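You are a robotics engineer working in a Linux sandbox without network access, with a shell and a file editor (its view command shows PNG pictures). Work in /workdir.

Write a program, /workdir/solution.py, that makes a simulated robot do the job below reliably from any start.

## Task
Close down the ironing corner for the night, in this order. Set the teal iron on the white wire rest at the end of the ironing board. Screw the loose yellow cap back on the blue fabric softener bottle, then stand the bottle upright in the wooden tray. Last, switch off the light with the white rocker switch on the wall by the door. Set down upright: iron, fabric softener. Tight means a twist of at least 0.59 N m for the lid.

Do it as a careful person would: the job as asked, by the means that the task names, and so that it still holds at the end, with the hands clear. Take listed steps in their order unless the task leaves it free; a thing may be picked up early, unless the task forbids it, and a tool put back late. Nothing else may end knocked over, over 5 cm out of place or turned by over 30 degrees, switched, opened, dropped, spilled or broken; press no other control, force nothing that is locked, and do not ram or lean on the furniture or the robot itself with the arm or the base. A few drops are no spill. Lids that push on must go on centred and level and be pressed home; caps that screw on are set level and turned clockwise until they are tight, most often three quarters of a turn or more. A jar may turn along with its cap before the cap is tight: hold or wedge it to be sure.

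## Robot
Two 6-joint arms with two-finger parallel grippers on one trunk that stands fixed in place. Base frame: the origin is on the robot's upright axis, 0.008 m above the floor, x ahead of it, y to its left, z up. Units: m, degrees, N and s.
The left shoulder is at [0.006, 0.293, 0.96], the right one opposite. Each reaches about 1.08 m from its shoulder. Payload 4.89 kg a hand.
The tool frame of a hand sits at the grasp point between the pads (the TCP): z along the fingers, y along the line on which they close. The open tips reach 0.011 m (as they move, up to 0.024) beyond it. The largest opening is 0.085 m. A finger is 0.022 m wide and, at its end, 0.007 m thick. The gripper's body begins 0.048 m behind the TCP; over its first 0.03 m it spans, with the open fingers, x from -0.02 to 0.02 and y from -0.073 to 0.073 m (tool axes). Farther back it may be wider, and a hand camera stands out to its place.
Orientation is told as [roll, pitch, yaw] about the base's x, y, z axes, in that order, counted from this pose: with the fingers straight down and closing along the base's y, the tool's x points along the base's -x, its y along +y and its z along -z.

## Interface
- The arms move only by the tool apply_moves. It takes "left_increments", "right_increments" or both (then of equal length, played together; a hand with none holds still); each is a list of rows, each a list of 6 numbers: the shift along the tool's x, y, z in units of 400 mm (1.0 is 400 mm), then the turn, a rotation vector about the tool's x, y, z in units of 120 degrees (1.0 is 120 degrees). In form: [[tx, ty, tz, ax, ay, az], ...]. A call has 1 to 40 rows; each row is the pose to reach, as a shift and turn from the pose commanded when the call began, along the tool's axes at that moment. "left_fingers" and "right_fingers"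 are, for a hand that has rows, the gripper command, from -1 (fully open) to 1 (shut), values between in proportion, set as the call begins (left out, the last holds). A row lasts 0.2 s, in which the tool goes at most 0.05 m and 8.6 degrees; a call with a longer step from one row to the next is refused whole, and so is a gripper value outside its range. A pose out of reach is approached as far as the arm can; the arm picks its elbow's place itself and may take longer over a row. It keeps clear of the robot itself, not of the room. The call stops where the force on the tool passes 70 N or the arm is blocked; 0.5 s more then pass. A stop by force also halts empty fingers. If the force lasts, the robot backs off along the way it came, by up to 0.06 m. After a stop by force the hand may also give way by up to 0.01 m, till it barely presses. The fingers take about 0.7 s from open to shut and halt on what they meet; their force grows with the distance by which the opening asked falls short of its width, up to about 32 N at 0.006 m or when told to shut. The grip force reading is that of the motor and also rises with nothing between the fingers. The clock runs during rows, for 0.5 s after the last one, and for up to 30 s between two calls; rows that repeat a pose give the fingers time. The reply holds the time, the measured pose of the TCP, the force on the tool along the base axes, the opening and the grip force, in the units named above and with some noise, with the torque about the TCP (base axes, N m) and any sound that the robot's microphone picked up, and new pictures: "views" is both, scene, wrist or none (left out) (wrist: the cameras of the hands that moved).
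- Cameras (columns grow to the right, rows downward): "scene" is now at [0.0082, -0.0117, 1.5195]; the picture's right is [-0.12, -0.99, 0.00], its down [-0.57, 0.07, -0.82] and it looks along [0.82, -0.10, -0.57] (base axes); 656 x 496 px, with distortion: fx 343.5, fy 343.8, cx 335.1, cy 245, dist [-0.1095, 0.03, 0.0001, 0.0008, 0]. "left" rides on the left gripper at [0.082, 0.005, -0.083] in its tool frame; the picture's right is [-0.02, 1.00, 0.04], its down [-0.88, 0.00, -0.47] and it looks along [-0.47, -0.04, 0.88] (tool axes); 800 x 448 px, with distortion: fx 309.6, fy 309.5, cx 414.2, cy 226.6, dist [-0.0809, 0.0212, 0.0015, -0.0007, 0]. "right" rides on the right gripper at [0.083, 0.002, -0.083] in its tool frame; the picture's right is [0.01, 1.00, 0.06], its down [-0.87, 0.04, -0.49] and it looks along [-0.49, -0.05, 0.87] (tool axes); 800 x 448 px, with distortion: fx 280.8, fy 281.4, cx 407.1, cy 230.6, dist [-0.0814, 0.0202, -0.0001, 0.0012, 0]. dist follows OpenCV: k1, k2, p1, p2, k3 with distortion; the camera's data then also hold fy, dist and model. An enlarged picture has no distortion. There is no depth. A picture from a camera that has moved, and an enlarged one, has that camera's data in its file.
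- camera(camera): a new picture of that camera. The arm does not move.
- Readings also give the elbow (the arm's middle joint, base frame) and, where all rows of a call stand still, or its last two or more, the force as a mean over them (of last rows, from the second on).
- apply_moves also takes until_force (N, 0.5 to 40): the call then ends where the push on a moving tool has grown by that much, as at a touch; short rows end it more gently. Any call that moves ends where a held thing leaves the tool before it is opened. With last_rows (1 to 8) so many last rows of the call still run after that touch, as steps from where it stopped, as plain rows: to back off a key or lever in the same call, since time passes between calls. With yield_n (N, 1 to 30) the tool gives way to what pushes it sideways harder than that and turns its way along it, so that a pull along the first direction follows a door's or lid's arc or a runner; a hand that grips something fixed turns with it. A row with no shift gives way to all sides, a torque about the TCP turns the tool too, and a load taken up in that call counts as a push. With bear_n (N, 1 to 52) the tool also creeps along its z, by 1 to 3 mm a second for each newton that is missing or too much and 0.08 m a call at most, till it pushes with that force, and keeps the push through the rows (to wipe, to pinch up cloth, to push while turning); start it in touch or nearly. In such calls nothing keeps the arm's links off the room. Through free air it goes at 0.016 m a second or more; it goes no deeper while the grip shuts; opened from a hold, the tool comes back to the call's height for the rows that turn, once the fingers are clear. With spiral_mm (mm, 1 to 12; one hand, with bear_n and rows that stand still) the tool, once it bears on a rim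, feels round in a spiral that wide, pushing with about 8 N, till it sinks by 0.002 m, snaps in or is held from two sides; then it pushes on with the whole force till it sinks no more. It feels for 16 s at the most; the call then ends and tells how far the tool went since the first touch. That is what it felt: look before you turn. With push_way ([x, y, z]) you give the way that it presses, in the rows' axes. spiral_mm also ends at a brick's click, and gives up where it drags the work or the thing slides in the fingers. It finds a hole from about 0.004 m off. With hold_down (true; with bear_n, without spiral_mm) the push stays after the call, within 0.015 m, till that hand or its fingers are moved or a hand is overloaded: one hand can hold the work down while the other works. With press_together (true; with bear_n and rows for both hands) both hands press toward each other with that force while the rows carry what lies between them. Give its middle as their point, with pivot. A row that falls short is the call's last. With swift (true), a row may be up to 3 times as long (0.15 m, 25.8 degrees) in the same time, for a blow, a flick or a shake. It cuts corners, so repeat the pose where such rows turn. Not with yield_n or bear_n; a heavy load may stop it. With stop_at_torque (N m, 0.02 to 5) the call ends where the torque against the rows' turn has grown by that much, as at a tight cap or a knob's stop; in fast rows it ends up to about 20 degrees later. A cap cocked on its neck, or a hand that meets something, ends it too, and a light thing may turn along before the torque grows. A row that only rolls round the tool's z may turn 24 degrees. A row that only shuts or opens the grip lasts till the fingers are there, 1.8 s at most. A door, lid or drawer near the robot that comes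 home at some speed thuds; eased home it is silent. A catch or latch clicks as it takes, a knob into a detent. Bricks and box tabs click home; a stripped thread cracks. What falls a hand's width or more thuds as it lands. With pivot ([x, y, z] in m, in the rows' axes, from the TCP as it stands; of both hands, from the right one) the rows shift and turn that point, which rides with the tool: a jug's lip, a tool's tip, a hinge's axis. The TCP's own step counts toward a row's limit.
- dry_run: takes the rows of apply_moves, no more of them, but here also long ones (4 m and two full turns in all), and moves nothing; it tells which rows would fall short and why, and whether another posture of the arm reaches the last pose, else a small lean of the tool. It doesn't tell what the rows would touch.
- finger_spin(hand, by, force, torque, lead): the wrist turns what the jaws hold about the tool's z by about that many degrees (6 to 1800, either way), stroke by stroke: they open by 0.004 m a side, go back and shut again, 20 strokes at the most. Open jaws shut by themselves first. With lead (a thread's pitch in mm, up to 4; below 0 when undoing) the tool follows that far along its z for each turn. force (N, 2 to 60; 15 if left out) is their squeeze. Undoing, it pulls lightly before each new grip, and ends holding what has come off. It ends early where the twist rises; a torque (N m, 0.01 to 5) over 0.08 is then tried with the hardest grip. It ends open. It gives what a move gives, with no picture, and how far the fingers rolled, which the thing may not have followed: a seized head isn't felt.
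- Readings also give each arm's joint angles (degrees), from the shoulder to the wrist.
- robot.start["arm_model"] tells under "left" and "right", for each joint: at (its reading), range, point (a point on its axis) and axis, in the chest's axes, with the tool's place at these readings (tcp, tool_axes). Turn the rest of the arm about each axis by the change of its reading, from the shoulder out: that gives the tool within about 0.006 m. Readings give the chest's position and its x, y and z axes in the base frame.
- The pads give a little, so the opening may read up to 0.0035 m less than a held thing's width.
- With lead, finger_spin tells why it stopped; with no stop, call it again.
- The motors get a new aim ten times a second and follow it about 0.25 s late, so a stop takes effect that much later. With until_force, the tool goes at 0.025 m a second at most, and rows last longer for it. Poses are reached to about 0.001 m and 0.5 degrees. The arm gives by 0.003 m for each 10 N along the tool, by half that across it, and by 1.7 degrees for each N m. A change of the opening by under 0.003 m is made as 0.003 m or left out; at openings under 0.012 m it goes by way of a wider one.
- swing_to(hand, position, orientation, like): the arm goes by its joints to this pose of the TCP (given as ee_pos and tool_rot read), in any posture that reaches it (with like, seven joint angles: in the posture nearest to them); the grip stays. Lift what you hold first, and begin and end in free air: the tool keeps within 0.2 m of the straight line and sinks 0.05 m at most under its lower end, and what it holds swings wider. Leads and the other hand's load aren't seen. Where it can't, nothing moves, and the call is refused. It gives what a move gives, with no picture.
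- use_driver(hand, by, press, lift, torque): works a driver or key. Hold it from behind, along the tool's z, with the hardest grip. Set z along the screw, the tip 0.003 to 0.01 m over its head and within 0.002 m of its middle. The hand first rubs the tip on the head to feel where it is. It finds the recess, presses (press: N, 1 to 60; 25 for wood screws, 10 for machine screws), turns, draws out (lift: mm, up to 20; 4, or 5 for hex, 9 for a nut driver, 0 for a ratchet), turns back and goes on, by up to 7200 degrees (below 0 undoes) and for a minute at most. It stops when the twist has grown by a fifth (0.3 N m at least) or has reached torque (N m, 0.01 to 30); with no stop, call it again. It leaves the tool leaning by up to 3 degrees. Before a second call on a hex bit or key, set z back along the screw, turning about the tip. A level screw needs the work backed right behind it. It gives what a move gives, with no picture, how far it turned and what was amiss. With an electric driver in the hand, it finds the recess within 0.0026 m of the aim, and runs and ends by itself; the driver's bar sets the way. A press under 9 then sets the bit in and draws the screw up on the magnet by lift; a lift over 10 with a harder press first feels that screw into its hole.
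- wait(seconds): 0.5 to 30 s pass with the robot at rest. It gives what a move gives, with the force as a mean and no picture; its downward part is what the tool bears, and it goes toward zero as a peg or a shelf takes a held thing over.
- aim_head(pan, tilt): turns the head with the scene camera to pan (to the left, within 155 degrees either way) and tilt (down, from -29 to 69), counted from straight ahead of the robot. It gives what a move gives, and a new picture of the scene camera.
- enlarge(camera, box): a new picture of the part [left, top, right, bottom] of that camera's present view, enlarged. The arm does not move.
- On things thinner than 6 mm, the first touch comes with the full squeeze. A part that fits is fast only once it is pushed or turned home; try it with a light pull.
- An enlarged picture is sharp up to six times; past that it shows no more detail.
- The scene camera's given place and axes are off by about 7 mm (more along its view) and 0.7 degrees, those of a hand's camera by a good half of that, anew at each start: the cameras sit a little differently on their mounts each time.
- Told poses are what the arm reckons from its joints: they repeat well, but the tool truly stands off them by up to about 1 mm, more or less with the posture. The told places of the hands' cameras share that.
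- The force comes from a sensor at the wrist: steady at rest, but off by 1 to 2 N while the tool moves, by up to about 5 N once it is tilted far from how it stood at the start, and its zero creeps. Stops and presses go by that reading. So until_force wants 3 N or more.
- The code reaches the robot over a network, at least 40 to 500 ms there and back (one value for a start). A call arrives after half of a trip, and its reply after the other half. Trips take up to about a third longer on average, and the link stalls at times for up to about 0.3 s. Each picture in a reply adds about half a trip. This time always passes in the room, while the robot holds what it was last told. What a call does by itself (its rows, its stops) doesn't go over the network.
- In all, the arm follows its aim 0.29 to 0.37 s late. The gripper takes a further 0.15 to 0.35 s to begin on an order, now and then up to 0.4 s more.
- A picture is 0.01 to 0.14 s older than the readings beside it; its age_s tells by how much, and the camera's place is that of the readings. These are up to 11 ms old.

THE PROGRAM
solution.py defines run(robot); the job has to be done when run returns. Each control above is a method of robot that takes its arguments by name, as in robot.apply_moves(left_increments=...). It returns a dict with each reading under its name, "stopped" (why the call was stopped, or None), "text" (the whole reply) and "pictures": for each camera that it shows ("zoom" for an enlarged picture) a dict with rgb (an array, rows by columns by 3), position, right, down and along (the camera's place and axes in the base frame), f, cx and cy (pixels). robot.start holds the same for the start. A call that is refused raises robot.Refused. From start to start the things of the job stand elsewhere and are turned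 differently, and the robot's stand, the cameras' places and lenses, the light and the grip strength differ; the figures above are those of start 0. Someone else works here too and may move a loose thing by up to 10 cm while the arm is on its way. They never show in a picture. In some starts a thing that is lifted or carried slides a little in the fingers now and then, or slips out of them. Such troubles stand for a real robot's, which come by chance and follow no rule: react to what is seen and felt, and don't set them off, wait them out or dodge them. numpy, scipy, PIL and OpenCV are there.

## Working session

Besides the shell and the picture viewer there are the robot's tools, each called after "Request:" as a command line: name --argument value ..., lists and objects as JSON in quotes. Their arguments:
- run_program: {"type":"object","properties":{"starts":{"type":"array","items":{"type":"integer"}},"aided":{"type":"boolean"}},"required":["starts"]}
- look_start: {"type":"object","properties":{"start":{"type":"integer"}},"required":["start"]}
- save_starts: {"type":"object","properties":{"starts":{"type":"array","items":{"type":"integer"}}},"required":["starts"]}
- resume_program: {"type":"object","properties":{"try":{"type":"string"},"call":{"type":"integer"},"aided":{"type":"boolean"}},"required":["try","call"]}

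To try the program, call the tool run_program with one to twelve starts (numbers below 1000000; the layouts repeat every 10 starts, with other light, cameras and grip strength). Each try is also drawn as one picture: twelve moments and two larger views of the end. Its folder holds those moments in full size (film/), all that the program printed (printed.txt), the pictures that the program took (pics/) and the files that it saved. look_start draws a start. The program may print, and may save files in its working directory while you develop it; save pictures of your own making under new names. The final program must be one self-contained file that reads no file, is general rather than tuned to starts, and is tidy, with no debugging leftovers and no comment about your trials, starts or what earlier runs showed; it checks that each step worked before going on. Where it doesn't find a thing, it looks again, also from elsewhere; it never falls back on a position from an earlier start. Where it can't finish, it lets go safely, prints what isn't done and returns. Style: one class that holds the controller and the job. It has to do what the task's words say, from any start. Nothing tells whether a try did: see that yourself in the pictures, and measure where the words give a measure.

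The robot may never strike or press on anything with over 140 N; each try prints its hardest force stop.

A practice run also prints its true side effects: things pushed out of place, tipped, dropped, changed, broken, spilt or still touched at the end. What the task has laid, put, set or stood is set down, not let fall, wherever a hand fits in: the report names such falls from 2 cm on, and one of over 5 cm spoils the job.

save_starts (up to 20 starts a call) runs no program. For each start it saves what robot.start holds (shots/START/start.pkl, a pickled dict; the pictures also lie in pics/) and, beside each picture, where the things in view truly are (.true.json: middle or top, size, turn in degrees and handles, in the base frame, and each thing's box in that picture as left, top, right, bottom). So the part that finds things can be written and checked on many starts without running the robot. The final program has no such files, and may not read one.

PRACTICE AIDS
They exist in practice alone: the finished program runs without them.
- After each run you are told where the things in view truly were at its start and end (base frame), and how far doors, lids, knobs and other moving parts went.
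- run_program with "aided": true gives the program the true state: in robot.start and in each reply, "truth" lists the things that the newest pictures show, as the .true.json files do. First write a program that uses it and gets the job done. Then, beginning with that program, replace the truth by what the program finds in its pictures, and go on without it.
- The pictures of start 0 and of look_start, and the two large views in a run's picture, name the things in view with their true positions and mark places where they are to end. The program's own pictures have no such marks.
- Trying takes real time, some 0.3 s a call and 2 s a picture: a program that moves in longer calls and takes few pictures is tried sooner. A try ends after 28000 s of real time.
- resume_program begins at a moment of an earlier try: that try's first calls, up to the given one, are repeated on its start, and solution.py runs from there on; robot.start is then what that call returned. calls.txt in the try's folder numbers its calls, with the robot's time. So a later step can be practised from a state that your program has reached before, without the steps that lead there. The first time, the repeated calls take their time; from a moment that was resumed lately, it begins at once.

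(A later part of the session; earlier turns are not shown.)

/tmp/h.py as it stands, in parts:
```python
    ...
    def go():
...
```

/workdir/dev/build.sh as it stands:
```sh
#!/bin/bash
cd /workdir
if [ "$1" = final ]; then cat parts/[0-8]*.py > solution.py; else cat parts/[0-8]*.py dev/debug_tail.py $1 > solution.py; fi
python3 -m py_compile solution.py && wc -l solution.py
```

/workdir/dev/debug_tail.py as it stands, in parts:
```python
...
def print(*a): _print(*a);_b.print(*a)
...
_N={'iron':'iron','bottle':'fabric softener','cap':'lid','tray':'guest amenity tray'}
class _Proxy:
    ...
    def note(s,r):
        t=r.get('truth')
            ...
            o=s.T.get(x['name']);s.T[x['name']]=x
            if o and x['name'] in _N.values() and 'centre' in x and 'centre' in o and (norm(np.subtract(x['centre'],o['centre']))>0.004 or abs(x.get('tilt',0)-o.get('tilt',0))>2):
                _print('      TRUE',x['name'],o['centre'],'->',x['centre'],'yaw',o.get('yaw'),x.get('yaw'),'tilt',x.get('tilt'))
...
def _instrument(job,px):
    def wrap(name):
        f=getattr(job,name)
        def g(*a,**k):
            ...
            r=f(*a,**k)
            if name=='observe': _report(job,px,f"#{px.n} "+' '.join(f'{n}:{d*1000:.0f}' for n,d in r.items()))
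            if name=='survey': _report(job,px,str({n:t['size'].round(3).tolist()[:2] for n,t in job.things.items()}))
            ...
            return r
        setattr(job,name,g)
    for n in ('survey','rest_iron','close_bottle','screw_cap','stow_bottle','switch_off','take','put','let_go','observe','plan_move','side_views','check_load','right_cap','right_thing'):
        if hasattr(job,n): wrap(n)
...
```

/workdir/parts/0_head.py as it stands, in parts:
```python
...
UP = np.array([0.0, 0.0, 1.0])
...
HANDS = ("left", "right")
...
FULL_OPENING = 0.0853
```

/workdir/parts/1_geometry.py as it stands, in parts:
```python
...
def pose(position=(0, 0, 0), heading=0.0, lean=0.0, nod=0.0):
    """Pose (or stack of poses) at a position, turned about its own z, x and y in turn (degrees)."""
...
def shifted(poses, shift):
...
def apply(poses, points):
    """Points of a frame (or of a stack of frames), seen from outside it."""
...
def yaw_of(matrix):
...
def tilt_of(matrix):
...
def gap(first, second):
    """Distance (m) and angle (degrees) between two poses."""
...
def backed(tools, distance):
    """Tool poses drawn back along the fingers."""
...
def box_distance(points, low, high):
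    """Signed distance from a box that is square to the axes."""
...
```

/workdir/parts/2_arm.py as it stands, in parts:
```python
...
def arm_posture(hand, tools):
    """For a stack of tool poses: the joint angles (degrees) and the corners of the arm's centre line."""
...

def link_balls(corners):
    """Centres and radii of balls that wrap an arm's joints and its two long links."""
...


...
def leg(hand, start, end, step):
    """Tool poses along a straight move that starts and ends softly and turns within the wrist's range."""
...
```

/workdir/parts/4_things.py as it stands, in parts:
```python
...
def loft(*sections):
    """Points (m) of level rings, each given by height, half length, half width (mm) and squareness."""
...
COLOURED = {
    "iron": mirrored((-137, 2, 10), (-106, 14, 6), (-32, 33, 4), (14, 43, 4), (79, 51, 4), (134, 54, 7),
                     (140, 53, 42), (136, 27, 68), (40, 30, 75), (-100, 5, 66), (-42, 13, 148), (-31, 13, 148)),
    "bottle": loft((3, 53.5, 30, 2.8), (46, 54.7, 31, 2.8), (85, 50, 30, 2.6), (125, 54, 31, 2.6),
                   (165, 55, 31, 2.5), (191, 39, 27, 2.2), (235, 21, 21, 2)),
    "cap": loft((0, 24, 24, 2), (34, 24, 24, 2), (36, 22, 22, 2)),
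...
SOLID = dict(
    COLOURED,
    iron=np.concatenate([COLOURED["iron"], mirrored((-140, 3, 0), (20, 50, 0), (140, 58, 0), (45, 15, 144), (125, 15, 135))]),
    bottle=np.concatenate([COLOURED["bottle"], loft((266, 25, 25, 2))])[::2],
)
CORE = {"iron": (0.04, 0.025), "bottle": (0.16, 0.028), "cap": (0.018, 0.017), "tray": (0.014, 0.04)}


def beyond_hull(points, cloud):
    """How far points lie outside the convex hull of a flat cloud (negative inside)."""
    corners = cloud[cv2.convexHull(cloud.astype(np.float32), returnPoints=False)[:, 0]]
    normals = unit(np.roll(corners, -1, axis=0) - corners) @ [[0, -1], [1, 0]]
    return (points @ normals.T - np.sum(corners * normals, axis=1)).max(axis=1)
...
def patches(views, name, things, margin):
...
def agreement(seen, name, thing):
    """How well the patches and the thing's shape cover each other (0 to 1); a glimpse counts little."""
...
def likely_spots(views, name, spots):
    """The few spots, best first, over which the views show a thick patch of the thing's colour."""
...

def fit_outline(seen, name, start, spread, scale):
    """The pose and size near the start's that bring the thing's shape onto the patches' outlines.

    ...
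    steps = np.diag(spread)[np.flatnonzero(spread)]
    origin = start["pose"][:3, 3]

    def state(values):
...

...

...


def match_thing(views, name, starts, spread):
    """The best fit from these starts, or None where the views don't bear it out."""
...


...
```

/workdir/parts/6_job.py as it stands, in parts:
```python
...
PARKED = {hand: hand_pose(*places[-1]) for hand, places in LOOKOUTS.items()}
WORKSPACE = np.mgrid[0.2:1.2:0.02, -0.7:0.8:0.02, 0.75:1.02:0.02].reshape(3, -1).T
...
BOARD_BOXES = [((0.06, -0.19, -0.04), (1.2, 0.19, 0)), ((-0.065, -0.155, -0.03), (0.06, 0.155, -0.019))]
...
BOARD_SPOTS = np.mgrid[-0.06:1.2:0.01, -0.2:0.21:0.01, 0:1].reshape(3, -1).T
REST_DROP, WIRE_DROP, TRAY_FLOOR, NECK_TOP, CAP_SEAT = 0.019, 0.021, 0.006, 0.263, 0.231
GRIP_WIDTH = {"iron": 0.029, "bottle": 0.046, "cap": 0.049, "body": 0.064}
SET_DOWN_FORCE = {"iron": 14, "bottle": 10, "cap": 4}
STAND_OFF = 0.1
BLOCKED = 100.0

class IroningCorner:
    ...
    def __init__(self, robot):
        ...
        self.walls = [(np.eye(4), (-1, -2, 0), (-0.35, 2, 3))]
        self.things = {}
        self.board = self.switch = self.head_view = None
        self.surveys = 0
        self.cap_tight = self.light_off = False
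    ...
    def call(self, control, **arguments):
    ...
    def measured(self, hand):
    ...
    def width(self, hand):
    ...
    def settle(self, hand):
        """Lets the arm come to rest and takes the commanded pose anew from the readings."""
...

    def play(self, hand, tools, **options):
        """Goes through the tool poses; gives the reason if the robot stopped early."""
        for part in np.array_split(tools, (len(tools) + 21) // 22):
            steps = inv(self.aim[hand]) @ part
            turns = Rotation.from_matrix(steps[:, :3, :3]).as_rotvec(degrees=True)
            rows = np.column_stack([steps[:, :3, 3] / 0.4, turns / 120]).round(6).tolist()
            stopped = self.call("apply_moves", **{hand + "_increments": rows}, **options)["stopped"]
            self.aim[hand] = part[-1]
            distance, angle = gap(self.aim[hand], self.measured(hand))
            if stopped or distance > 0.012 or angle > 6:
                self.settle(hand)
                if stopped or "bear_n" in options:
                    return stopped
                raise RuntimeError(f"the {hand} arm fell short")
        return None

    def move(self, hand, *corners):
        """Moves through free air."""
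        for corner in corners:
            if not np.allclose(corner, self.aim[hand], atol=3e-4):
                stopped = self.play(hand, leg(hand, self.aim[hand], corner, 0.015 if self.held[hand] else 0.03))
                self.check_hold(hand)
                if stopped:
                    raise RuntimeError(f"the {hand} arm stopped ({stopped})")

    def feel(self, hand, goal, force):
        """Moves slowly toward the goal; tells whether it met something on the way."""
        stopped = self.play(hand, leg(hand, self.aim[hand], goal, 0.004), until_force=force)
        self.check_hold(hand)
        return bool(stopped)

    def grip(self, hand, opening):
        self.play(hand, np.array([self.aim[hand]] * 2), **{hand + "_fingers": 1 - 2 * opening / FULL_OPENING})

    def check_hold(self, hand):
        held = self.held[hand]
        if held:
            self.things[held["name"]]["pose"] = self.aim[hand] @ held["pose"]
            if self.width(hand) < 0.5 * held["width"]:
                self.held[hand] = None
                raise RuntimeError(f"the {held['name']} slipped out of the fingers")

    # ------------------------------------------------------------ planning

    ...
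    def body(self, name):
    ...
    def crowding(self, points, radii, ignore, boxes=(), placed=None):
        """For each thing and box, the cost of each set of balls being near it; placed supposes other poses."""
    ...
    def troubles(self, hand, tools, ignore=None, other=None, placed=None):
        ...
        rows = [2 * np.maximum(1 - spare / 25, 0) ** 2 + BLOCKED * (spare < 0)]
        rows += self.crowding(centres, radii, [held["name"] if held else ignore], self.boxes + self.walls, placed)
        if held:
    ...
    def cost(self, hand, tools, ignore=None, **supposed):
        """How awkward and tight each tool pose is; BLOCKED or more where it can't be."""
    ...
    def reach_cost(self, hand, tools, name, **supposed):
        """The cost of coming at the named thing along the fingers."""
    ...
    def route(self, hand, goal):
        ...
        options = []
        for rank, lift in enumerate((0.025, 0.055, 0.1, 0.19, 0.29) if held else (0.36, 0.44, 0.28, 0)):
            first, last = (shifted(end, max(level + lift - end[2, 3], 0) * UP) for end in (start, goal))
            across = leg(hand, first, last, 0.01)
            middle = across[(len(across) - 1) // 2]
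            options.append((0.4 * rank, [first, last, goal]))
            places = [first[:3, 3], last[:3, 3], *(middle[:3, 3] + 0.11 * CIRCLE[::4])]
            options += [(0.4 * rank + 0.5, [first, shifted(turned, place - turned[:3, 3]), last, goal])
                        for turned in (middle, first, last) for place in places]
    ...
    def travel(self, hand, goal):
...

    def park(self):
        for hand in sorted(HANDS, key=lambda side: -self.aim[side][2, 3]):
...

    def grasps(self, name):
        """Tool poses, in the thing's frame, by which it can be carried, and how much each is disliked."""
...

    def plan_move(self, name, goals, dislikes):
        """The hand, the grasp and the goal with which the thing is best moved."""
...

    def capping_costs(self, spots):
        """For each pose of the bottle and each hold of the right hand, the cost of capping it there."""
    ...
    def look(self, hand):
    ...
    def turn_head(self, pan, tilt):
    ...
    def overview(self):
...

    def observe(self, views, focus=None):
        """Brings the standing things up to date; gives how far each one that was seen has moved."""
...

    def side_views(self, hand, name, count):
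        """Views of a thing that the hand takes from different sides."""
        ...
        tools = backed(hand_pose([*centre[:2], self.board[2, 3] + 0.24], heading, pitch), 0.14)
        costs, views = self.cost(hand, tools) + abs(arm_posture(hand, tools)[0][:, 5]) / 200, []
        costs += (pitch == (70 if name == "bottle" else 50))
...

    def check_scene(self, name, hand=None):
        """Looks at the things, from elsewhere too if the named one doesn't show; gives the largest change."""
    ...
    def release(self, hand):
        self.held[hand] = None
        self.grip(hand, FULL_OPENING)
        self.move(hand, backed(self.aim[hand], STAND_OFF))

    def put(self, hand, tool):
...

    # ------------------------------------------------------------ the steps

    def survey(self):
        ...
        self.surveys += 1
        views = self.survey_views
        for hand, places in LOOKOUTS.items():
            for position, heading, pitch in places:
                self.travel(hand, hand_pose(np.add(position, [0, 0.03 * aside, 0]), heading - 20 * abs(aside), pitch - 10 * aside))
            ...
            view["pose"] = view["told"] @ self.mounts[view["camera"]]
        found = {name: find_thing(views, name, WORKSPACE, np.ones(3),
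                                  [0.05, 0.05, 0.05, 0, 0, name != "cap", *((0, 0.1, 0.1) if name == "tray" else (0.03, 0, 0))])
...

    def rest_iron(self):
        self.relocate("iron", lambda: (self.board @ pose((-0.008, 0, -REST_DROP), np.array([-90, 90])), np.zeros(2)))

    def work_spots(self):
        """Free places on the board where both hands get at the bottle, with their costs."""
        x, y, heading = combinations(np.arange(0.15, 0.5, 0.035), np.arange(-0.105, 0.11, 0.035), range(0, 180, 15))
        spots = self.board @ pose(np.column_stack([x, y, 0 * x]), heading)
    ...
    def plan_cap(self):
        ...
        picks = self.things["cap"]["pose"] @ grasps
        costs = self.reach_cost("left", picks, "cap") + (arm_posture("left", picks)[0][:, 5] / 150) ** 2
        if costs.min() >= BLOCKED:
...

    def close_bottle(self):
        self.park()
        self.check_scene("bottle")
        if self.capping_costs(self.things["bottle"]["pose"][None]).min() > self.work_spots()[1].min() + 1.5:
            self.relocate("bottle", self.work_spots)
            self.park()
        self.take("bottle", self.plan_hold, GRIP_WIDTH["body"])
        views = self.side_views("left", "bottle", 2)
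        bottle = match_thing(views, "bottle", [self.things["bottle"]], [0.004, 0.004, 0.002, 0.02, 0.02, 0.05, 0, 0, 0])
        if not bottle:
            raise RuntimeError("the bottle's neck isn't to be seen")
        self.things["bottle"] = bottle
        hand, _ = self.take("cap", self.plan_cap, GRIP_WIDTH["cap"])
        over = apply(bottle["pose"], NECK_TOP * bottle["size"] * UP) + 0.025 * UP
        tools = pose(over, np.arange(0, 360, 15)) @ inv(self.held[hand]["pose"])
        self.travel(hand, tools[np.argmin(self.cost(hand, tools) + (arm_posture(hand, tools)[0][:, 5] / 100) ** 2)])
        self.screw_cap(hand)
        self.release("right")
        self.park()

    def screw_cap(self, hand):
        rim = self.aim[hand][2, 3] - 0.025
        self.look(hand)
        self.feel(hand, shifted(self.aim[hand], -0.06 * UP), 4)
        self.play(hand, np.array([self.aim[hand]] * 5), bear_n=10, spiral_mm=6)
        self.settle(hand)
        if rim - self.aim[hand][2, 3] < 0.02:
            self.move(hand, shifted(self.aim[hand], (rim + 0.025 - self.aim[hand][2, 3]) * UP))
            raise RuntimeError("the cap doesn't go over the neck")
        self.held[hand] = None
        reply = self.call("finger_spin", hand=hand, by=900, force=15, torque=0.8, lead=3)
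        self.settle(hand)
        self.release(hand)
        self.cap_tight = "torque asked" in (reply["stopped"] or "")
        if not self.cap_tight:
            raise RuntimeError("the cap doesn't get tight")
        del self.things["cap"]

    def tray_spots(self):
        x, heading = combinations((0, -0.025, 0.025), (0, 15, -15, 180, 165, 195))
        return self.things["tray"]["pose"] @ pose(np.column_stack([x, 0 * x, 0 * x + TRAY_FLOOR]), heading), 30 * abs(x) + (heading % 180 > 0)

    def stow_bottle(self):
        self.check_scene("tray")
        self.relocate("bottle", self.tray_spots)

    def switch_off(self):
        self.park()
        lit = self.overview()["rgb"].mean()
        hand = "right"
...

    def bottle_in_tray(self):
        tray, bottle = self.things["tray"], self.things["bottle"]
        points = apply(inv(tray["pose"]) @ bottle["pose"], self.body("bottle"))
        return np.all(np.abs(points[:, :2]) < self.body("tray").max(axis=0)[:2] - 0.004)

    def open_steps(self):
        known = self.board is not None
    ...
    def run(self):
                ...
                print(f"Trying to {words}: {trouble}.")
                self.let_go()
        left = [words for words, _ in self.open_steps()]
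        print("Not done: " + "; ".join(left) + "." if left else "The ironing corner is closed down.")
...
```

```bash
cd /workdir && cp -r parts parts_v1 && python3 - <<'E'
def sub(f,a,b):
    s=open(f).read();assert s.count(a)==1,(f,a,s.count(a));open(f,'w').write(s.replace(a,b))
def between(f,a,b,new):
    s=open(f).read();i=s.index(a);j=s.index(b,i) if b else len(s);open(f,'w').write(s[:i]+new+s[j:])
f='parts/4_things.py'
sub(f,'''loft((3, 53.5, 30, 2.8), (46, 54.7, 31, 2.8), (85, 50, 30, 2.6), (125, 54, 31, 2.6),
                   (165, 55, 31, 2.5), (191, 39, 27, 2.2), (235, 21, 21, 2))''','''loft((5, 53.5, 30, 2.8), (48, 54.7, 31, 2.8), (87, 50, 30, 2.6), (127, 54, 31, 2.6),
                   (167.5, 55, 31, 2.5), (193.5, 39, 27, 2.2), (237.5, 21, 21, 2))''')
between(f,'def match_thing',None,'''def rated(views, name, thing):
    return dict(thing, match=agreement(patches(views, name, [thing], CORE[name][1]), name, thing))


def best_match(things):
    return max(things, key=lambda thing: thing["match"], default={"match": 0.0})


def match_thing(views, name, starts, **spread):
    """The best fit from these starts, rated by how well the views bear it out."""
    seen = patches(views, name, starts, 1.5 * CORE[name][1])
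    fits = [fit_outline(seen, name, start, 8, **dict(spread, grow=0, stretch=0)) for start in starts]
    thing = max(fits, key=lambda fit: agreement(seen, name, fit))
    for margin, scale in ((0.015, 3), (0.006, 1.5)):
        seen = patches(views, name, [thing], margin)
        thing = fit_outline(seen, name, dict(thing, size=starts[0]["size"]), scale, **spread)
    return rated(views, name, thing)


def find_thing(views, name, spots, size, **spread):
    """The best fit of the thing standing over one of the spots."""
    turns = {"iron": range(0, 360, 45), "cap": [0]}.get(name, range(0, 180, 45))
    fits = []
    for spot in likely_spots(views, name, spots):
        if best_match(fits)["match"] < WELL_SEEN:
            starts = [{"pose": pose(spot, turn), "size": size} for turn in turns]
            fits.append(match_thing(views, name, starts, shift=0.05, turn=1.0, **spread))
    return best_match(fits)
''')
between(f,'def fit_outline','    origin = start','''def fit_outline(seen, name, start, scale, shift=0.005, rise=0.0, tilt=0.0, turn=0.05, grow=0.0, stretch=0.0):
    """The pose and size that bring the thing's shape onto the patches' outlines.

    The last arguments tell how far each of them may differ from the start's.
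    """
    spread = [shift, shift, rise, tilt, tilt, turn, grow, stretch, stretch]
    if name == "cap" and not lying(start):
        spread[5] = 0
    steps = np.diag(spread)[np.flatnonzero(spread)]
''')
sub(f,'''(0.014, 0.04)}
''','''(0.014, 0.04)}
SEEN, WELL_SEEN = 0.7, 0.82


def lying(thing):
    return 45 < tilt_of(thing["pose"]) < 135
''')
f='parts/6_job.py'
sub(f,'''SET_DOWN_FORCE = {"iron": 14, "bottle": 10, "cap": 4}
STAND_OFF = 0.1
''','''CARRY_HEIGHTS = {0.02: 0, 0.047: 0.4, 0.07: 5, 0.19: 7, 0.29: 8}
TRAVEL_HEIGHTS = {0.36: 0, 0.44: 0.4, 0.28: 0.8, 0: 1.2}
STAND_OFF = 0.1
''')
sub(f,'''        self.things = {}
''','''        self.things = {}
        self.snags = {hand: [] for hand in HANDS}
''')
between(f,'    def play(','    # ------------------------------------------------------------ planning','''    def play(self, hand, tools, **options):
        """Goes through the tool poses; gives the reason if the robot stopped early."""
        for part in np.array_split(tools, (len(tools) + 21) // 22):
            steps = inv(self.aim[hand]) @ part
            turns = Rotation.from_matrix(steps[:, :3, :3]).as_rotvec(degrees=True)
            rows = np.column_stack([steps[:, :3, 3] / 0.4, turns / 120]).round(6).tolist()
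            stopped = self.call("apply_moves", **{hand + "_increments": rows}, **options)["stopped"]
            self.aim[hand] = part[-1]
            distance, angle = gap(self.aim[hand], self.measured(hand))
            if stopped or "bear_n" in options:
                self.settle(hand)
                return stopped
            if distance > 0.012 or angle > 6:
                self.settle(hand)
                self.snags[hand].append(part[-1])
                raise RuntimeError(f"the {hand} arm fell short")
        return None

    def move(self, hand, *corners):
        """Moves through free air; a heavy load goes slowly enough to stop where it touches."""
        for corner in corners:
            if not np.allclose(corner, self.aim[hand], atol=3e-4):
                held = self.held[hand]
                guard = {"until_force": 5} if held and held["weight"] else {}
                stopped = self.play(hand, leg(hand, self.aim[hand], corner, 0.015 if held else 0.03), **guard)
                self.check_hold(hand)
                if stopped:
                    self.snags[hand].append(self.aim[hand])
                    raise RuntimeError(f"the {hand} arm stopped ({stopped})")

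    def feel(self, hand, goal, force):
        """Moves slowly toward the goal; tells whether it met something on the way."""
        return bool(self.play(hand, leg(hand, self.aim[hand], goal, 0.004), until_force=force))

    def grip(self, hand, opening):
        self.play(hand, np.array([self.aim[hand]] * 2), **{hand + "_fingers": 1 - 2 * opening / FULL_OPENING})

    def load(self, hand):
        """The weight that hangs on a hand which holds something."""
        return self.held[hand]["tare"] - self.state[hand + "_ft_force"][2]

    def check_hold(self, hand):
        held = self.held[hand]
        if held:
            self.things[held["name"]]["pose"] = self.aim[hand] @ held["pose"]
            if self.width(hand) < 0.5 * held["width"]:
                self.held[hand] = None
                raise RuntimeError(f"the {held['name']} slipped out of the fingers")
            if held["weight"] and self.load(hand) < 0.4 * held["weight"]:
                raise RuntimeError(f"the {held['name']} no longer hangs in the fingers")

''')
sub(f,'''        rows += self.crowding(centres, radii,''','''        rows += [10.0 * (norm((tools - snag) * [1, 1, 1, 10], axis=(1, 2)) < 0.4) for snag in self.snags[hand]]
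        rows += self.crowding(centres, radii,''')
sub(f,'''        for rank, lift in enumerate((0.025, 0.055, 0.1, 0.19, 0.29) if held else (0.36, 0.44, 0.28, 0)):
''','''        for lift, effort in (CARRY_HEIGHTS if held else TRAVEL_HEIGHTS).items():
''')
sub(f,'(0.4 * rank, [first','(effort, [first')
sub(f,'(0.4 * rank + 0.5,','(effort + 0.5,')
between(f,'    def plan_move(','    def capping_costs','''    def goal_costs(self, name, hand, grasps, goals, dislikes):
        """For each goal and each grasp, the cost of putting the thing there."""
        crowded = sum(self.crowding(apply(goals, self.body(name)), -0.004, [name, "tray"], self.walls))
        places = goals[:, None] @ grasps
        return (dislikes + crowded)[:, None] + (wrist_roll(hand, places) / 150) ** 2 + self.reach_cost(hand, places, name)

    def plan_move(self, name, goals, dislikes):
        """The hand, the grasp and the goal with which the thing is best moved."""
        grasps, awkward = self.grasps(name)
        picks, places = self.things[name]["pose"] @ grasps, goals[:, None] @ grasps
        totals = [awkward + self.reach_cost(hand, picks, name) + self.goal_costs(name, hand, grasps, goals, dislikes)
                  + abs(wrist_roll(hand, places) - wrist_roll(hand, picks)) / 200 for hand in HANDS]
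        hand, goal, grasp = np.unravel_index(np.argmin(totals), np.shape(totals))
        if np.min(totals) >= BLOCKED:
            raise RuntimeError(f"no hand can bring the {name} to its place")
        return HANDS[hand], grasps[grasp], goals[goal]

''')
between(f,'    def observe(','    def side_views','''    def in_tray(self, points, margin):
        tray = self.things["tray"]
        return np.all(np.abs(apply(inv(tray["pose"]), points)[..., :2]) < self.body("tray").max(axis=0)[:2] - margin)

    def stood(self, name, thing):
        """The thing upright on whatever is under it."""
        place, level = thing["pose"][:3, 3], self.board[2, 3]
        if apply(inv(self.board), place)[0] < 0.03:
            level -= REST_DROP
        elif name != "tray" and self.in_tray(place, 0):
            level += TRAY_FLOOR
        return dict(thing, pose=pose((*place[:2], level), yaw_of(thing["pose"])))

    def observe(self, views, focus=None):
        """Brings the things up to date; tells for each one that was seen whether it has moved."""
        moved = {}
        for name in self.things.keys() - {held["name"] for held in self.held.values() if held}:
            known = rated(views, name, self.stood(name, self.things[name]))
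            thing = match_thing(views, name, [known])
            if thing["match"] < WELL_SEEN:
                found = find_thing(views, name, apply(self.board, BOARD_SPOTS), known["size"], rise=0.004)
                if found["match"] > thing["match"] + 0.04:
                    thing = match_thing(views, name, [self.stood(name, found)])
            if thing["match"] > SEEN:
                shift = norm(apply(thing["pose"], SOLID[name]) - apply(known["pose"], SOLID[name]), axis=1).max()
                moved[name] = shift > 0.012 and thing["match"] > known["match"] + 0.08
                self.things[name] = thing if moved[name] or name == focus else known
        return moved

''')
between(f,'    def check_scene(','    # ------------------------------------------------------------ the steps','''    def scene_changed(self, hand, focus=None):
        """Looks with the hand and the head; tells whether anything has moved or the focus doesn't show."""
        moved = self.observe([self.look(hand), self.overview()], focus)
        return any(moved.values()) or bool(focus) and focus not in moved

    def search(self, name):
        """Makes sure where a thing is, looking from other sides if the head doesn't see it."""
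        if name in self.observe([self.overview()]):
            return
        for hand in HANDS:
            if not self.held[hand]:
                views = self.side_views(hand, name, 3)
                self.travel(hand, PARKED[hand])
                if name in self.observe(views + [self.look(hand), self.turn_head(0, 40)], name):
                    return
        raise RuntimeError(f"the {name} isn't to be seen")

    # ------------------------------------------------------------ handling

    def approach(self, hand, name, grasp):
        """Comes at a thing in stages, with a look at each; tells whether the fingers got round it."""
        self.travel(hand, backed(self.things[name]["pose"] @ grasp, STAND_OFF))
        self.settle(hand)
        if self.scene_changed(hand, name):
            return False
        tool = self.things[name]["pose"] @ grasp
        for distance in (0.055, 0):
            if self.feel(hand, backed(tool, distance), 6) or self.scene_changed(hand):
                self.move(hand, backed(tool, STAND_OFF))
                return False
        return True

    def take(self, name, plan, width):
        """Grasps a thing as the plan says, planning anew whenever things have moved; gives the hand and the goal."""
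        for _ in range(4):
            hand, grasp, goal = plan()
            if not self.held[partner(hand)]:
                self.travel(partner(hand), PARKED[partner(hand)])
            if self.approach(hand, name, grasp):
                tare = self.state[hand + "_ft_force"][2]
                self.grip(hand, 0)
                if abs(self.width(hand) - width * self.things[name]["size"][1]) < 0.008:
                    self.held[hand] = {"name": name, "pose": inv(grasp), "width": self.width(hand),
                                       "from": self.aim[hand], "tare": tare, "weight": 0.0}
                    return hand, goal
                self.release(hand)
            self.search(name)
        raise RuntimeError(f"the {name} can't be grasped")

    def lift(self, hand):
        """Lifts what the hand holds a little and makes sure that it hangs there."""
        held = self.held[hand]
        held["weight"] = 0.0
        self.move(hand, shifted(self.aim[hand], 0.02 * UP))
        if held["name"] != "cap":
            self.call("wait", seconds=0.5)
            held["weight"] = max(self.load(hand), 6)
            self.check_hold(hand)

    def set_down(self, hand):
        """Lowers what the hand holds until something bears it, and lets go."""
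        held = self.held[hand]
        lowest = apply(self.aim[hand] @ held["pose"], self.body(held["name"]))[:, 2].min()
        depth = lowest - self.stood(held["name"], self.things[held["name"]])["pose"][2, 3] + 0.015
        if not self.feel(hand, shifted(self.aim[hand], -depth * UP), max(self.load(hand) + 1, 4)):
            raise RuntimeError(f"nothing bears the {held['name']}")
        self.release(hand)

    def release(self, hand):
        self.held[hand] = None
        self.grip(hand, FULL_OPENING)
        self.move(hand, backed(self.aim[hand], STAND_OFF))

    def relocate(self, name, goals, hover):
        """Moves a thing to the best of its goals, which are worked out anew as things move."""
        hand, goal = self.take(name, lambda: self.plan_move(name, *goals()), GRIP_WIDTH[name])
        grasp = inv(self.held[hand]["pose"])
        self.lift(hand)
        for _ in range(4):
            self.travel(hand, shifted(goal @ grasp, hover * UP))
            if not self.scene_changed(hand):
                break
            places, dislikes = goals()
            goal = places[self.goal_costs(name, hand, grasp[None], places, dislikes).argmin()]
        self.set_down(hand)
        self.scene_changed(hand, name)

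    def let_go(self, hand):
        """Sets down what the hand holds: right there if the board is free under it, else where it was taken."""
        held = self.held[hand]
        if held and gap(self.aim[hand], held["from"])[0] > 0.008:
            name = held["name"]
            points = apply(self.stood(name, self.things[name])["pose"], self.body(name))
            overhang = box_distance(apply(inv(self.board), points) * [1, 1, 0], *BOARD_BOXES[0]).mean()
            if overhang > 0.005 or sum(self.crowding(points, -0.004, [name])) >= BLOCKED:
                self.lift(hand)
                self.travel(hand, shifted(held["from"], 0.04 * UP))
            self.set_down(hand)
        elif self.width(hand) < 0.08:
            self.release(hand)

    def clear_hands(self):
        """Empties and parks both hands, and has a look at how things stand."""
        for _ in range(4):
            try:
                for hand in sorted(HANDS, key=lambda side: -self.aim[side][2, 3]):
                    self.let_go(hand)
                    self.travel(hand, PARKED[hand])
                if self.things and not self.light_off:
                    self.observe([self.overview()])
                return
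            except (RuntimeError, self.robot.Refused) as trouble:
                print(f"While clearing the hands: {trouble}.")

''')
between(f,'    def park(','    def grasps','')
sub(f,'''        views = self.survey_views
''','''        views = self.survey_views
        recent = slice(len(views) * (self.surveys > 1), None)
''')
between(f,'        found = {name: find_thing','        foot =','''        found = {}
        for name in COLOURED:
            sizing = {"stretch": 0.1} if name == "tray" else {"grow": 0.03}
            found[name] = find_thing(views[recent], name, WORKSPACE, np.ones(3), rise=0.05, **sizing)
            if found[name]["match"] < SEEN:
                raise RuntimeError(f"the {name} isn't to be seen")
''')
between(f,'    def rest_iron(','    def work_spots','''    def rest_iron(self):
        self.search("iron")
        goals = self.board @ pose((-0.008, 0, -REST_DROP), np.array([-90, 90]))
        self.relocate("iron", lambda: (goals, np.zeros(2)), REST_DROP + 0.02)

''')
sub(f,'''abs(arm_posture(hand, tools)[0][:, 5]) / 200''','abs(wrist_roll(hand, tools)) / 200')
sub(f,'''(arm_posture("left", picks)[0][:, 5] / 150)''','(wrist_roll("left", picks) / 150)')
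between(f,'    def close_bottle(','    def tray_spots','''    def close_bottle(self):
        self.search("bottle")
        self.search("cap")
        if self.capping_costs(self.things["bottle"]["pose"][None]).min() > self.work_spots()[1].min() + 3:
            self.relocate("bottle", self.work_spots, 0.02)
        self.take("bottle", self.plan_hold, GRIP_WIDTH["body"])
        bottle = match_thing(self.side_views("left", "bottle", 2), "bottle", [self.things["bottle"]], rise=0.002, tilt=0.02)
        if bottle["match"] < SEEN:
            raise RuntimeError("the bottle's neck isn't to be seen")
        self.take("cap", self.plan_cap, GRIP_WIDTH["cap"])
        self.seat_cap("left", apply(bottle["pose"], NECK_TOP * bottle["size"] * UP))
        self.tighten_cap("left")

    def seat_cap(self, hand, mouth):
        """Brings the cap level over the bottle's mouth and feels it down over the neck."""
        tools = pose(mouth, np.arange(0, 360, 15)) @ inv(self.held[hand]["pose"])
        on_rim = tools[np.argmin(self.cost(hand, shifted(tools, 0.025 * UP)) + (wrist_roll(hand, tools) / 100) ** 2)]
        self.travel(hand, shifted(on_rim, 0.025 * UP))
        for spiral in (6, 11):
            touched = self.feel(hand, shifted(on_rim, -0.042 * UP), 4)
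            self.check_hold(hand)
            if on_rim[2, 3] - self.aim[hand][2, 3] < 0.014:
                self.play(hand, np.array([self.aim[hand]] * 5), bear_n=10, spiral_mm=spiral)
            if touched and on_rim[2, 3] - self.aim[hand][2, 3] >= 0.014:
                self.play(hand, np.array([self.aim[hand]] * 10), bear_n=10)
                return
            self.move(hand, shifted(on_rim, 0.025 * UP))
        raise RuntimeError("the cap doesn't go over the neck")

    def tighten_cap(self, hand):
        self.held[hand] = None
        reply = self.call("finger_spin", hand=hand, by=900, force=15, torque=0.8, lead=3)
        self.settle(hand)
        self.release(hand)
        self.cap_tight = "torque asked" in (reply["stopped"] or "")
        if not self.cap_tight:
            raise RuntimeError("the cap doesn't get tight")
        del self.things["cap"]

''')
between(f,'    def stow_bottle(','        lit =','''    def stow_bottle(self):
        self.search("tray")
        self.search("bottle")
        self.relocate("bottle", self.tray_spots, 0.047 - TRAY_FLOOR)

    def switch_off(self):
''')
sub(f,'''        self.grip(hand, FULL_OPENING)
        self.park()
''','''        self.grip(hand, FULL_OPENING)
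''')
between(f,'    def bottle_in_tray(','    def open_steps','''    def bottle_in_tray(self):
        return self.in_tray(apply(self.things["bottle"]["pose"], self.body("bottle")), 0.004)

''')
sub(f,'''                self.let_go()
''','''            self.clear_hands()
''')
f='parts/2_arm.py'
sub(f,'''def link_balls''','''def wrist_roll(hand, tools):
    return arm_posture(hand, tools.reshape(-1, 4, 4))[0][:, 5].reshape(tools.shape[:-2])


def partner(hand):
    return HANDS[hand == "left"]


def link_balls''')
f='dev/debug_tail.py'
sub(f,"f'{n}:{d*1000:.0f}' for n,d in r.items()","n[0]+('!MOVED' if d else '') for n,d in sorted(r.items())")
sub(f,"'screw_cap','stow_bottle','switch_off','take','put','let_go',","'seat_cap','tighten_cap','stow_bottle','switch_off','take','lift','set_down',")
sub(f,"if o and x['name'] in _N.values() and","if o and x['name'] in _N.values() and not (x['name']=='lid' and s.job.cap_tight) and")
E
dev/build.sh; grep -n "stopped ==\|feel(" parts/6_job.py | head
```

```text
1198 solution.py
96:    def feel(self, hand, goal, force):
348:            if self.feel(hand, backed(tool, distance), 6) or self.scene_changed(hand):
385:        if not self.feel(hand, shifted(self.aim[hand], -depth * UP), max(self.load(hand) + 1, 4)):
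522:            touched = self.feel(hand, shifted(on_rim, -0.042 * UP), 4)
563:            self.feel(hand, shifted(tool, -0.02 * out), 12)
```

```bash
cd /workdir; ls; wc -l parts/*; cat parts/0_head.py parts/1_geometry.py parts/2_arm.py
```

```text
__pycache__
dev
parts
parts_v1
pics
runs
shots
solution.py
start0
v
   19 parts/0_head.py
   97 parts/1_geometry.py
   62 parts/2_arm.py
  124 parts/3_camera.py
  162 parts/4_things.py
   57 parts/5_fixtures.py
  605 parts/6_job.py
 1126 total
import itertools

import cv2
import numpy as np
from numpy.linalg import inv, norm
from scipy import ndimage
from scipy.optimize import least_squares, minimize
from scipy.spatial.distance import cdist
from scipy.spatial.transform import Rotation

UP = np.array([0.0, 0.0, 1.0])
CIRCLE = np.array([[np.cos(angle), np.sin(angle), 0] for angle in np.arange(32) * np.pi / 16])
MOUNT_SPREAD = {"left": (0.003, 0.4), "right": (0.003, 0.4), "scene": (0.005, 0.7)}

HANDS = ("left", "right")
ARM_ROOT = np.array([0.06, -0.42, 0.96])
UPPER_ARM, FOREARM, ARM_OFFSET, WRIST_LINK, HAND_LENGTH = 0.425, 0.392, 0.134, 0.1, 0.242
JOINT_RANGE = np.array([[-100, -40, 14, -55, 22, -168], [110, 100, 150, 260, 141, 168]])
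FULL_OPENING = 0.0853


# ---------------------------------------------------------------- poses (4 x 4 matrices)

def pose(position=(0, 0, 0), heading=0.0, lean=0.0, nod=0.0):
    """Pose (or stack of poses) at a position, turned about its own z, x and y in turn (degrees)."""
    angles = np.stack(np.broadcast_arrays(heading, lean, nod, np.asarray(position)[..., 0])[:3], axis=-1)
    matrix = np.tile(np.eye(4), angles.shape[:-1] + (1, 1))
    matrix[..., :3, :3] = Rotation.from_euler("ZXY", angles, degrees=True).as_matrix()
    matrix[..., :3, 3] = position
    return matrix


def twist(vector):
    """Pose from a shift and a rotation vector (radians)."""
    matrix = pose(vector[:3])
    matrix[:3, :3] = cv2.Rodrigues(np.array(vector[3:6], float))[0]
    return matrix


def hand_pose(position, heading, pitch=90.0, lean=0.0):
    """Tool pose with the fingers pitch degrees below the level, toward the heading.

    The camera is on the side away from the heading; lean tilts the hand sideways.
    """
    return pose(position, heading, lean, pitch + 90)


def shifted(poses, shift):
    moved = np.array(poses)
    moved[..., :3, 3] += shift
    return moved


def apply(poses, points):
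    """Points of a frame (or of a stack of frames), seen from outside it."""
    turned = np.asarray(points, float) @ np.swapaxes(poses[..., :3, :3], -1, -2)
    return turned + (poses[..., None, :3, 3] if np.ndim(points) > 1 else poses[..., :3, 3])


def dot(first, second):
    return np.sum(first * second, axis=-1)


def unit(vectors):
    return vectors / np.maximum(norm(vectors, axis=-1, keepdims=True), 1e-12)


def yaw_of(matrix):
    return np.degrees(np.arctan2(matrix[1, 0], matrix[0, 0]))


def tilt_of(matrix):
    return np.degrees(np.arccos(np.clip(matrix[2, 2], -1, 1)))


def gap(first, second):
    """Distance (m) and angle (degrees) between two poses."""
    cosine = (np.sum(first[:3, :3] * second[:3, :3]) - 1) / 2
    return norm(first[:3, 3] - second[:3, 3]), np.degrees(np.arccos(np.clip(cosine, -1, 1)))


def backed(tools, distance):
    """Tool poses drawn back along the fingers."""
    return tools @ pose(-distance * UP)


def softened(misses, scale):
    """Misses whose squares grow only slowly beyond the scale, so that strays don't count."""
    return np.sign(misses) * scale * np.sqrt(np.log1p((misses / scale) ** 2))


def box_distance(points, low, high):
    """Signed distance from a box that is square to the axes."""
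    outside = np.maximum(np.subtract(low, points), np.subtract(points, high))
    return norm(np.maximum(outside, 0), axis=-1) + np.minimum(outside.max(axis=-1), 0)


def body_distance(points, body):
    """Roughly the signed distance from the convex hull of a body's points."""
    ways = np.mgrid[-2:3, -2:3, -1:2].reshape(3, -1).T
    normals = unit(ways[ways.any(axis=1)] / np.sqrt(np.ptp(body, axis=0))).astype(np.float32)
    reach = (body @ normals.T).max(axis=0).astype(np.float32)
    distance = box_distance(points, body.min(axis=0), body.max(axis=0))
    near = distance < 0.12
    distance[near] = np.maximum(distance[near], (points[near].astype(np.float32) @ normals.T - reach).max(axis=1))
    return distance


def tightness(clearance):
    """Cost of passing an obstacle with this much room."""
    return 10 * np.maximum(1 - clearance / 0.05, 0) ** 3 + BLOCKED * (clearance < 0.002)


def combinations(*choices):
    """One array for each choice, together running through all of their combinations."""
    return np.array(list(itertools.product(*choices)), float).T


# ---------------------------------------------------------------- the arms

def arm_posture(hand, tools):
    """For a stack of tool poses: the joint angles (degrees) and the corners of the arm's centre line."""
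    mirror = np.array([1, -1 if hand == "left" else 1, 1])
    across, along, tcp = (tools[:, :3, column] * mirror for column in (0, 2, 3))
    wrist = tcp - HAND_LENGTH * along - ARM_ROOT
    swing = np.arctan2(wrist[:, 1], wrist[:, 0]) - np.arcsin(np.minimum(ARM_OFFSET / norm(wrist[:, :2], axis=1), 1))
    ahead = np.column_stack([np.cos(swing), np.sin(swing), 0 * swing])
    side = np.cross(UP, ahead)
    link = unit(np.cross(along, side))
    end = wrist - WRIST_LINK * link - ARM_OFFSET * side
    bend = np.arccos(np.clip((dot(end, end) - UPPER_ARM ** 2 - FOREARM ** 2) / (2 * UPPER_ARM * FOREARM), -1, 1))
    lift = np.arctan2(dot(end, ahead), end[:, 2]) - np.arctan2(np.sin(bend), UPPER_ARM / FOREARM + np.cos(bend))
    elbow = UPPER_ARM * (np.sin(lift)[:, None] * ahead + np.cos(lift)[:, None] * UP)
    joints = [swing, lift, bend, lift + bend + np.arctan2(link[:, 2], dot(link, ahead)),
              np.arccos(np.clip(dot(along, side), -1, 1)),
              np.arctan2(dot(np.cross(across, link), along), -dot(across, link))]
    corners = [0 * side, ARM_OFFSET * side, elbow + ARM_OFFSET * side, elbow, end, end + ARM_OFFSET * side, wrist]
    return np.degrees(np.column_stack(joints)), (np.stack(corners, axis=1) + ARM_ROOT) * mirror


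def wrist_roll(hand, tools):
    return arm_posture(hand, tools.reshape(-1, 4, 4))[0][:, 5].reshape(tools.shape[:-2])


def partner(hand):
    return HANDS[hand == "left"]


def link_balls(corners):
    """Centres and radii of balls that wrap an arm's joints and its two long links."""
    links = [corners[:, first] * (1 - share) + corners[:, first + 1] * share
             for first in (1, 3) for share in (0.2, 0.4, 0.6, 0.8)]
    return np.concatenate([corners, np.stack(links, axis=1)], axis=1), np.repeat([0.075, 0.062, 0.05], [4, 3, 8])


def hand_balls(opening):
    """Centres (tool frame) and radii of balls that wrap the fingers, the gripper and its camera."""
    half, tip = opening / 2, 0.024 - 0.013 * (opening / FULL_OPENING) ** 2
    finger = np.array([[0, half + 0.003, tip - 0.01, 0.01], [0, half + 0.006, tip - 0.028, 0.012],
                       [0, half + 0.012, tip - 0.045, 0.016], [0, 0.03 + 0.55 * half, -0.06, 0.021]])
    body = [[-0.045, 0, -0.095, 0.028], [0.09, 0, -0.1, 0.035],
            [0, 0, -0.09, 0.042], [0, 0, -0.135, 0.042], [0, 0, -0.18, 0.045]]
    balls = np.concatenate([finger, finger * [1, -1, 1, 1], body])
    return balls[:, :3], balls[:, 3]


def leg(hand, start, end, step):
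    """Tool poses along a straight move that starts and ends softly and turns within the wrist's range."""
    ends = np.array([start, end])
    angles = Rotation.from_matrix(ends[:, :3, :3]).as_euler("ZXY", degrees=True)
    swing = arm_posture(hand, ends)[0][:, 0] * (-1 if hand == "left" else 1)
    middle = np.column_stack([swing, [0, 0], [180, 180]])
    values = np.column_stack([ends[:, :3, 3], (angles - middle + 180) % 360 + middle - 180])
    change = values[1] - values[0]
    count = int(max(norm(change[:3]) / step, np.hypot(abs(change[3]) + abs(change[5]), change[4]) / 5.5)) + 2
    shares = np.arange(1, count + 1)[:, None] / count
    values = values[0] + change * shares ** 2 * (3 - 2 * shares)
    return pose(values[:, :3], *values[:, 3:].T)
```

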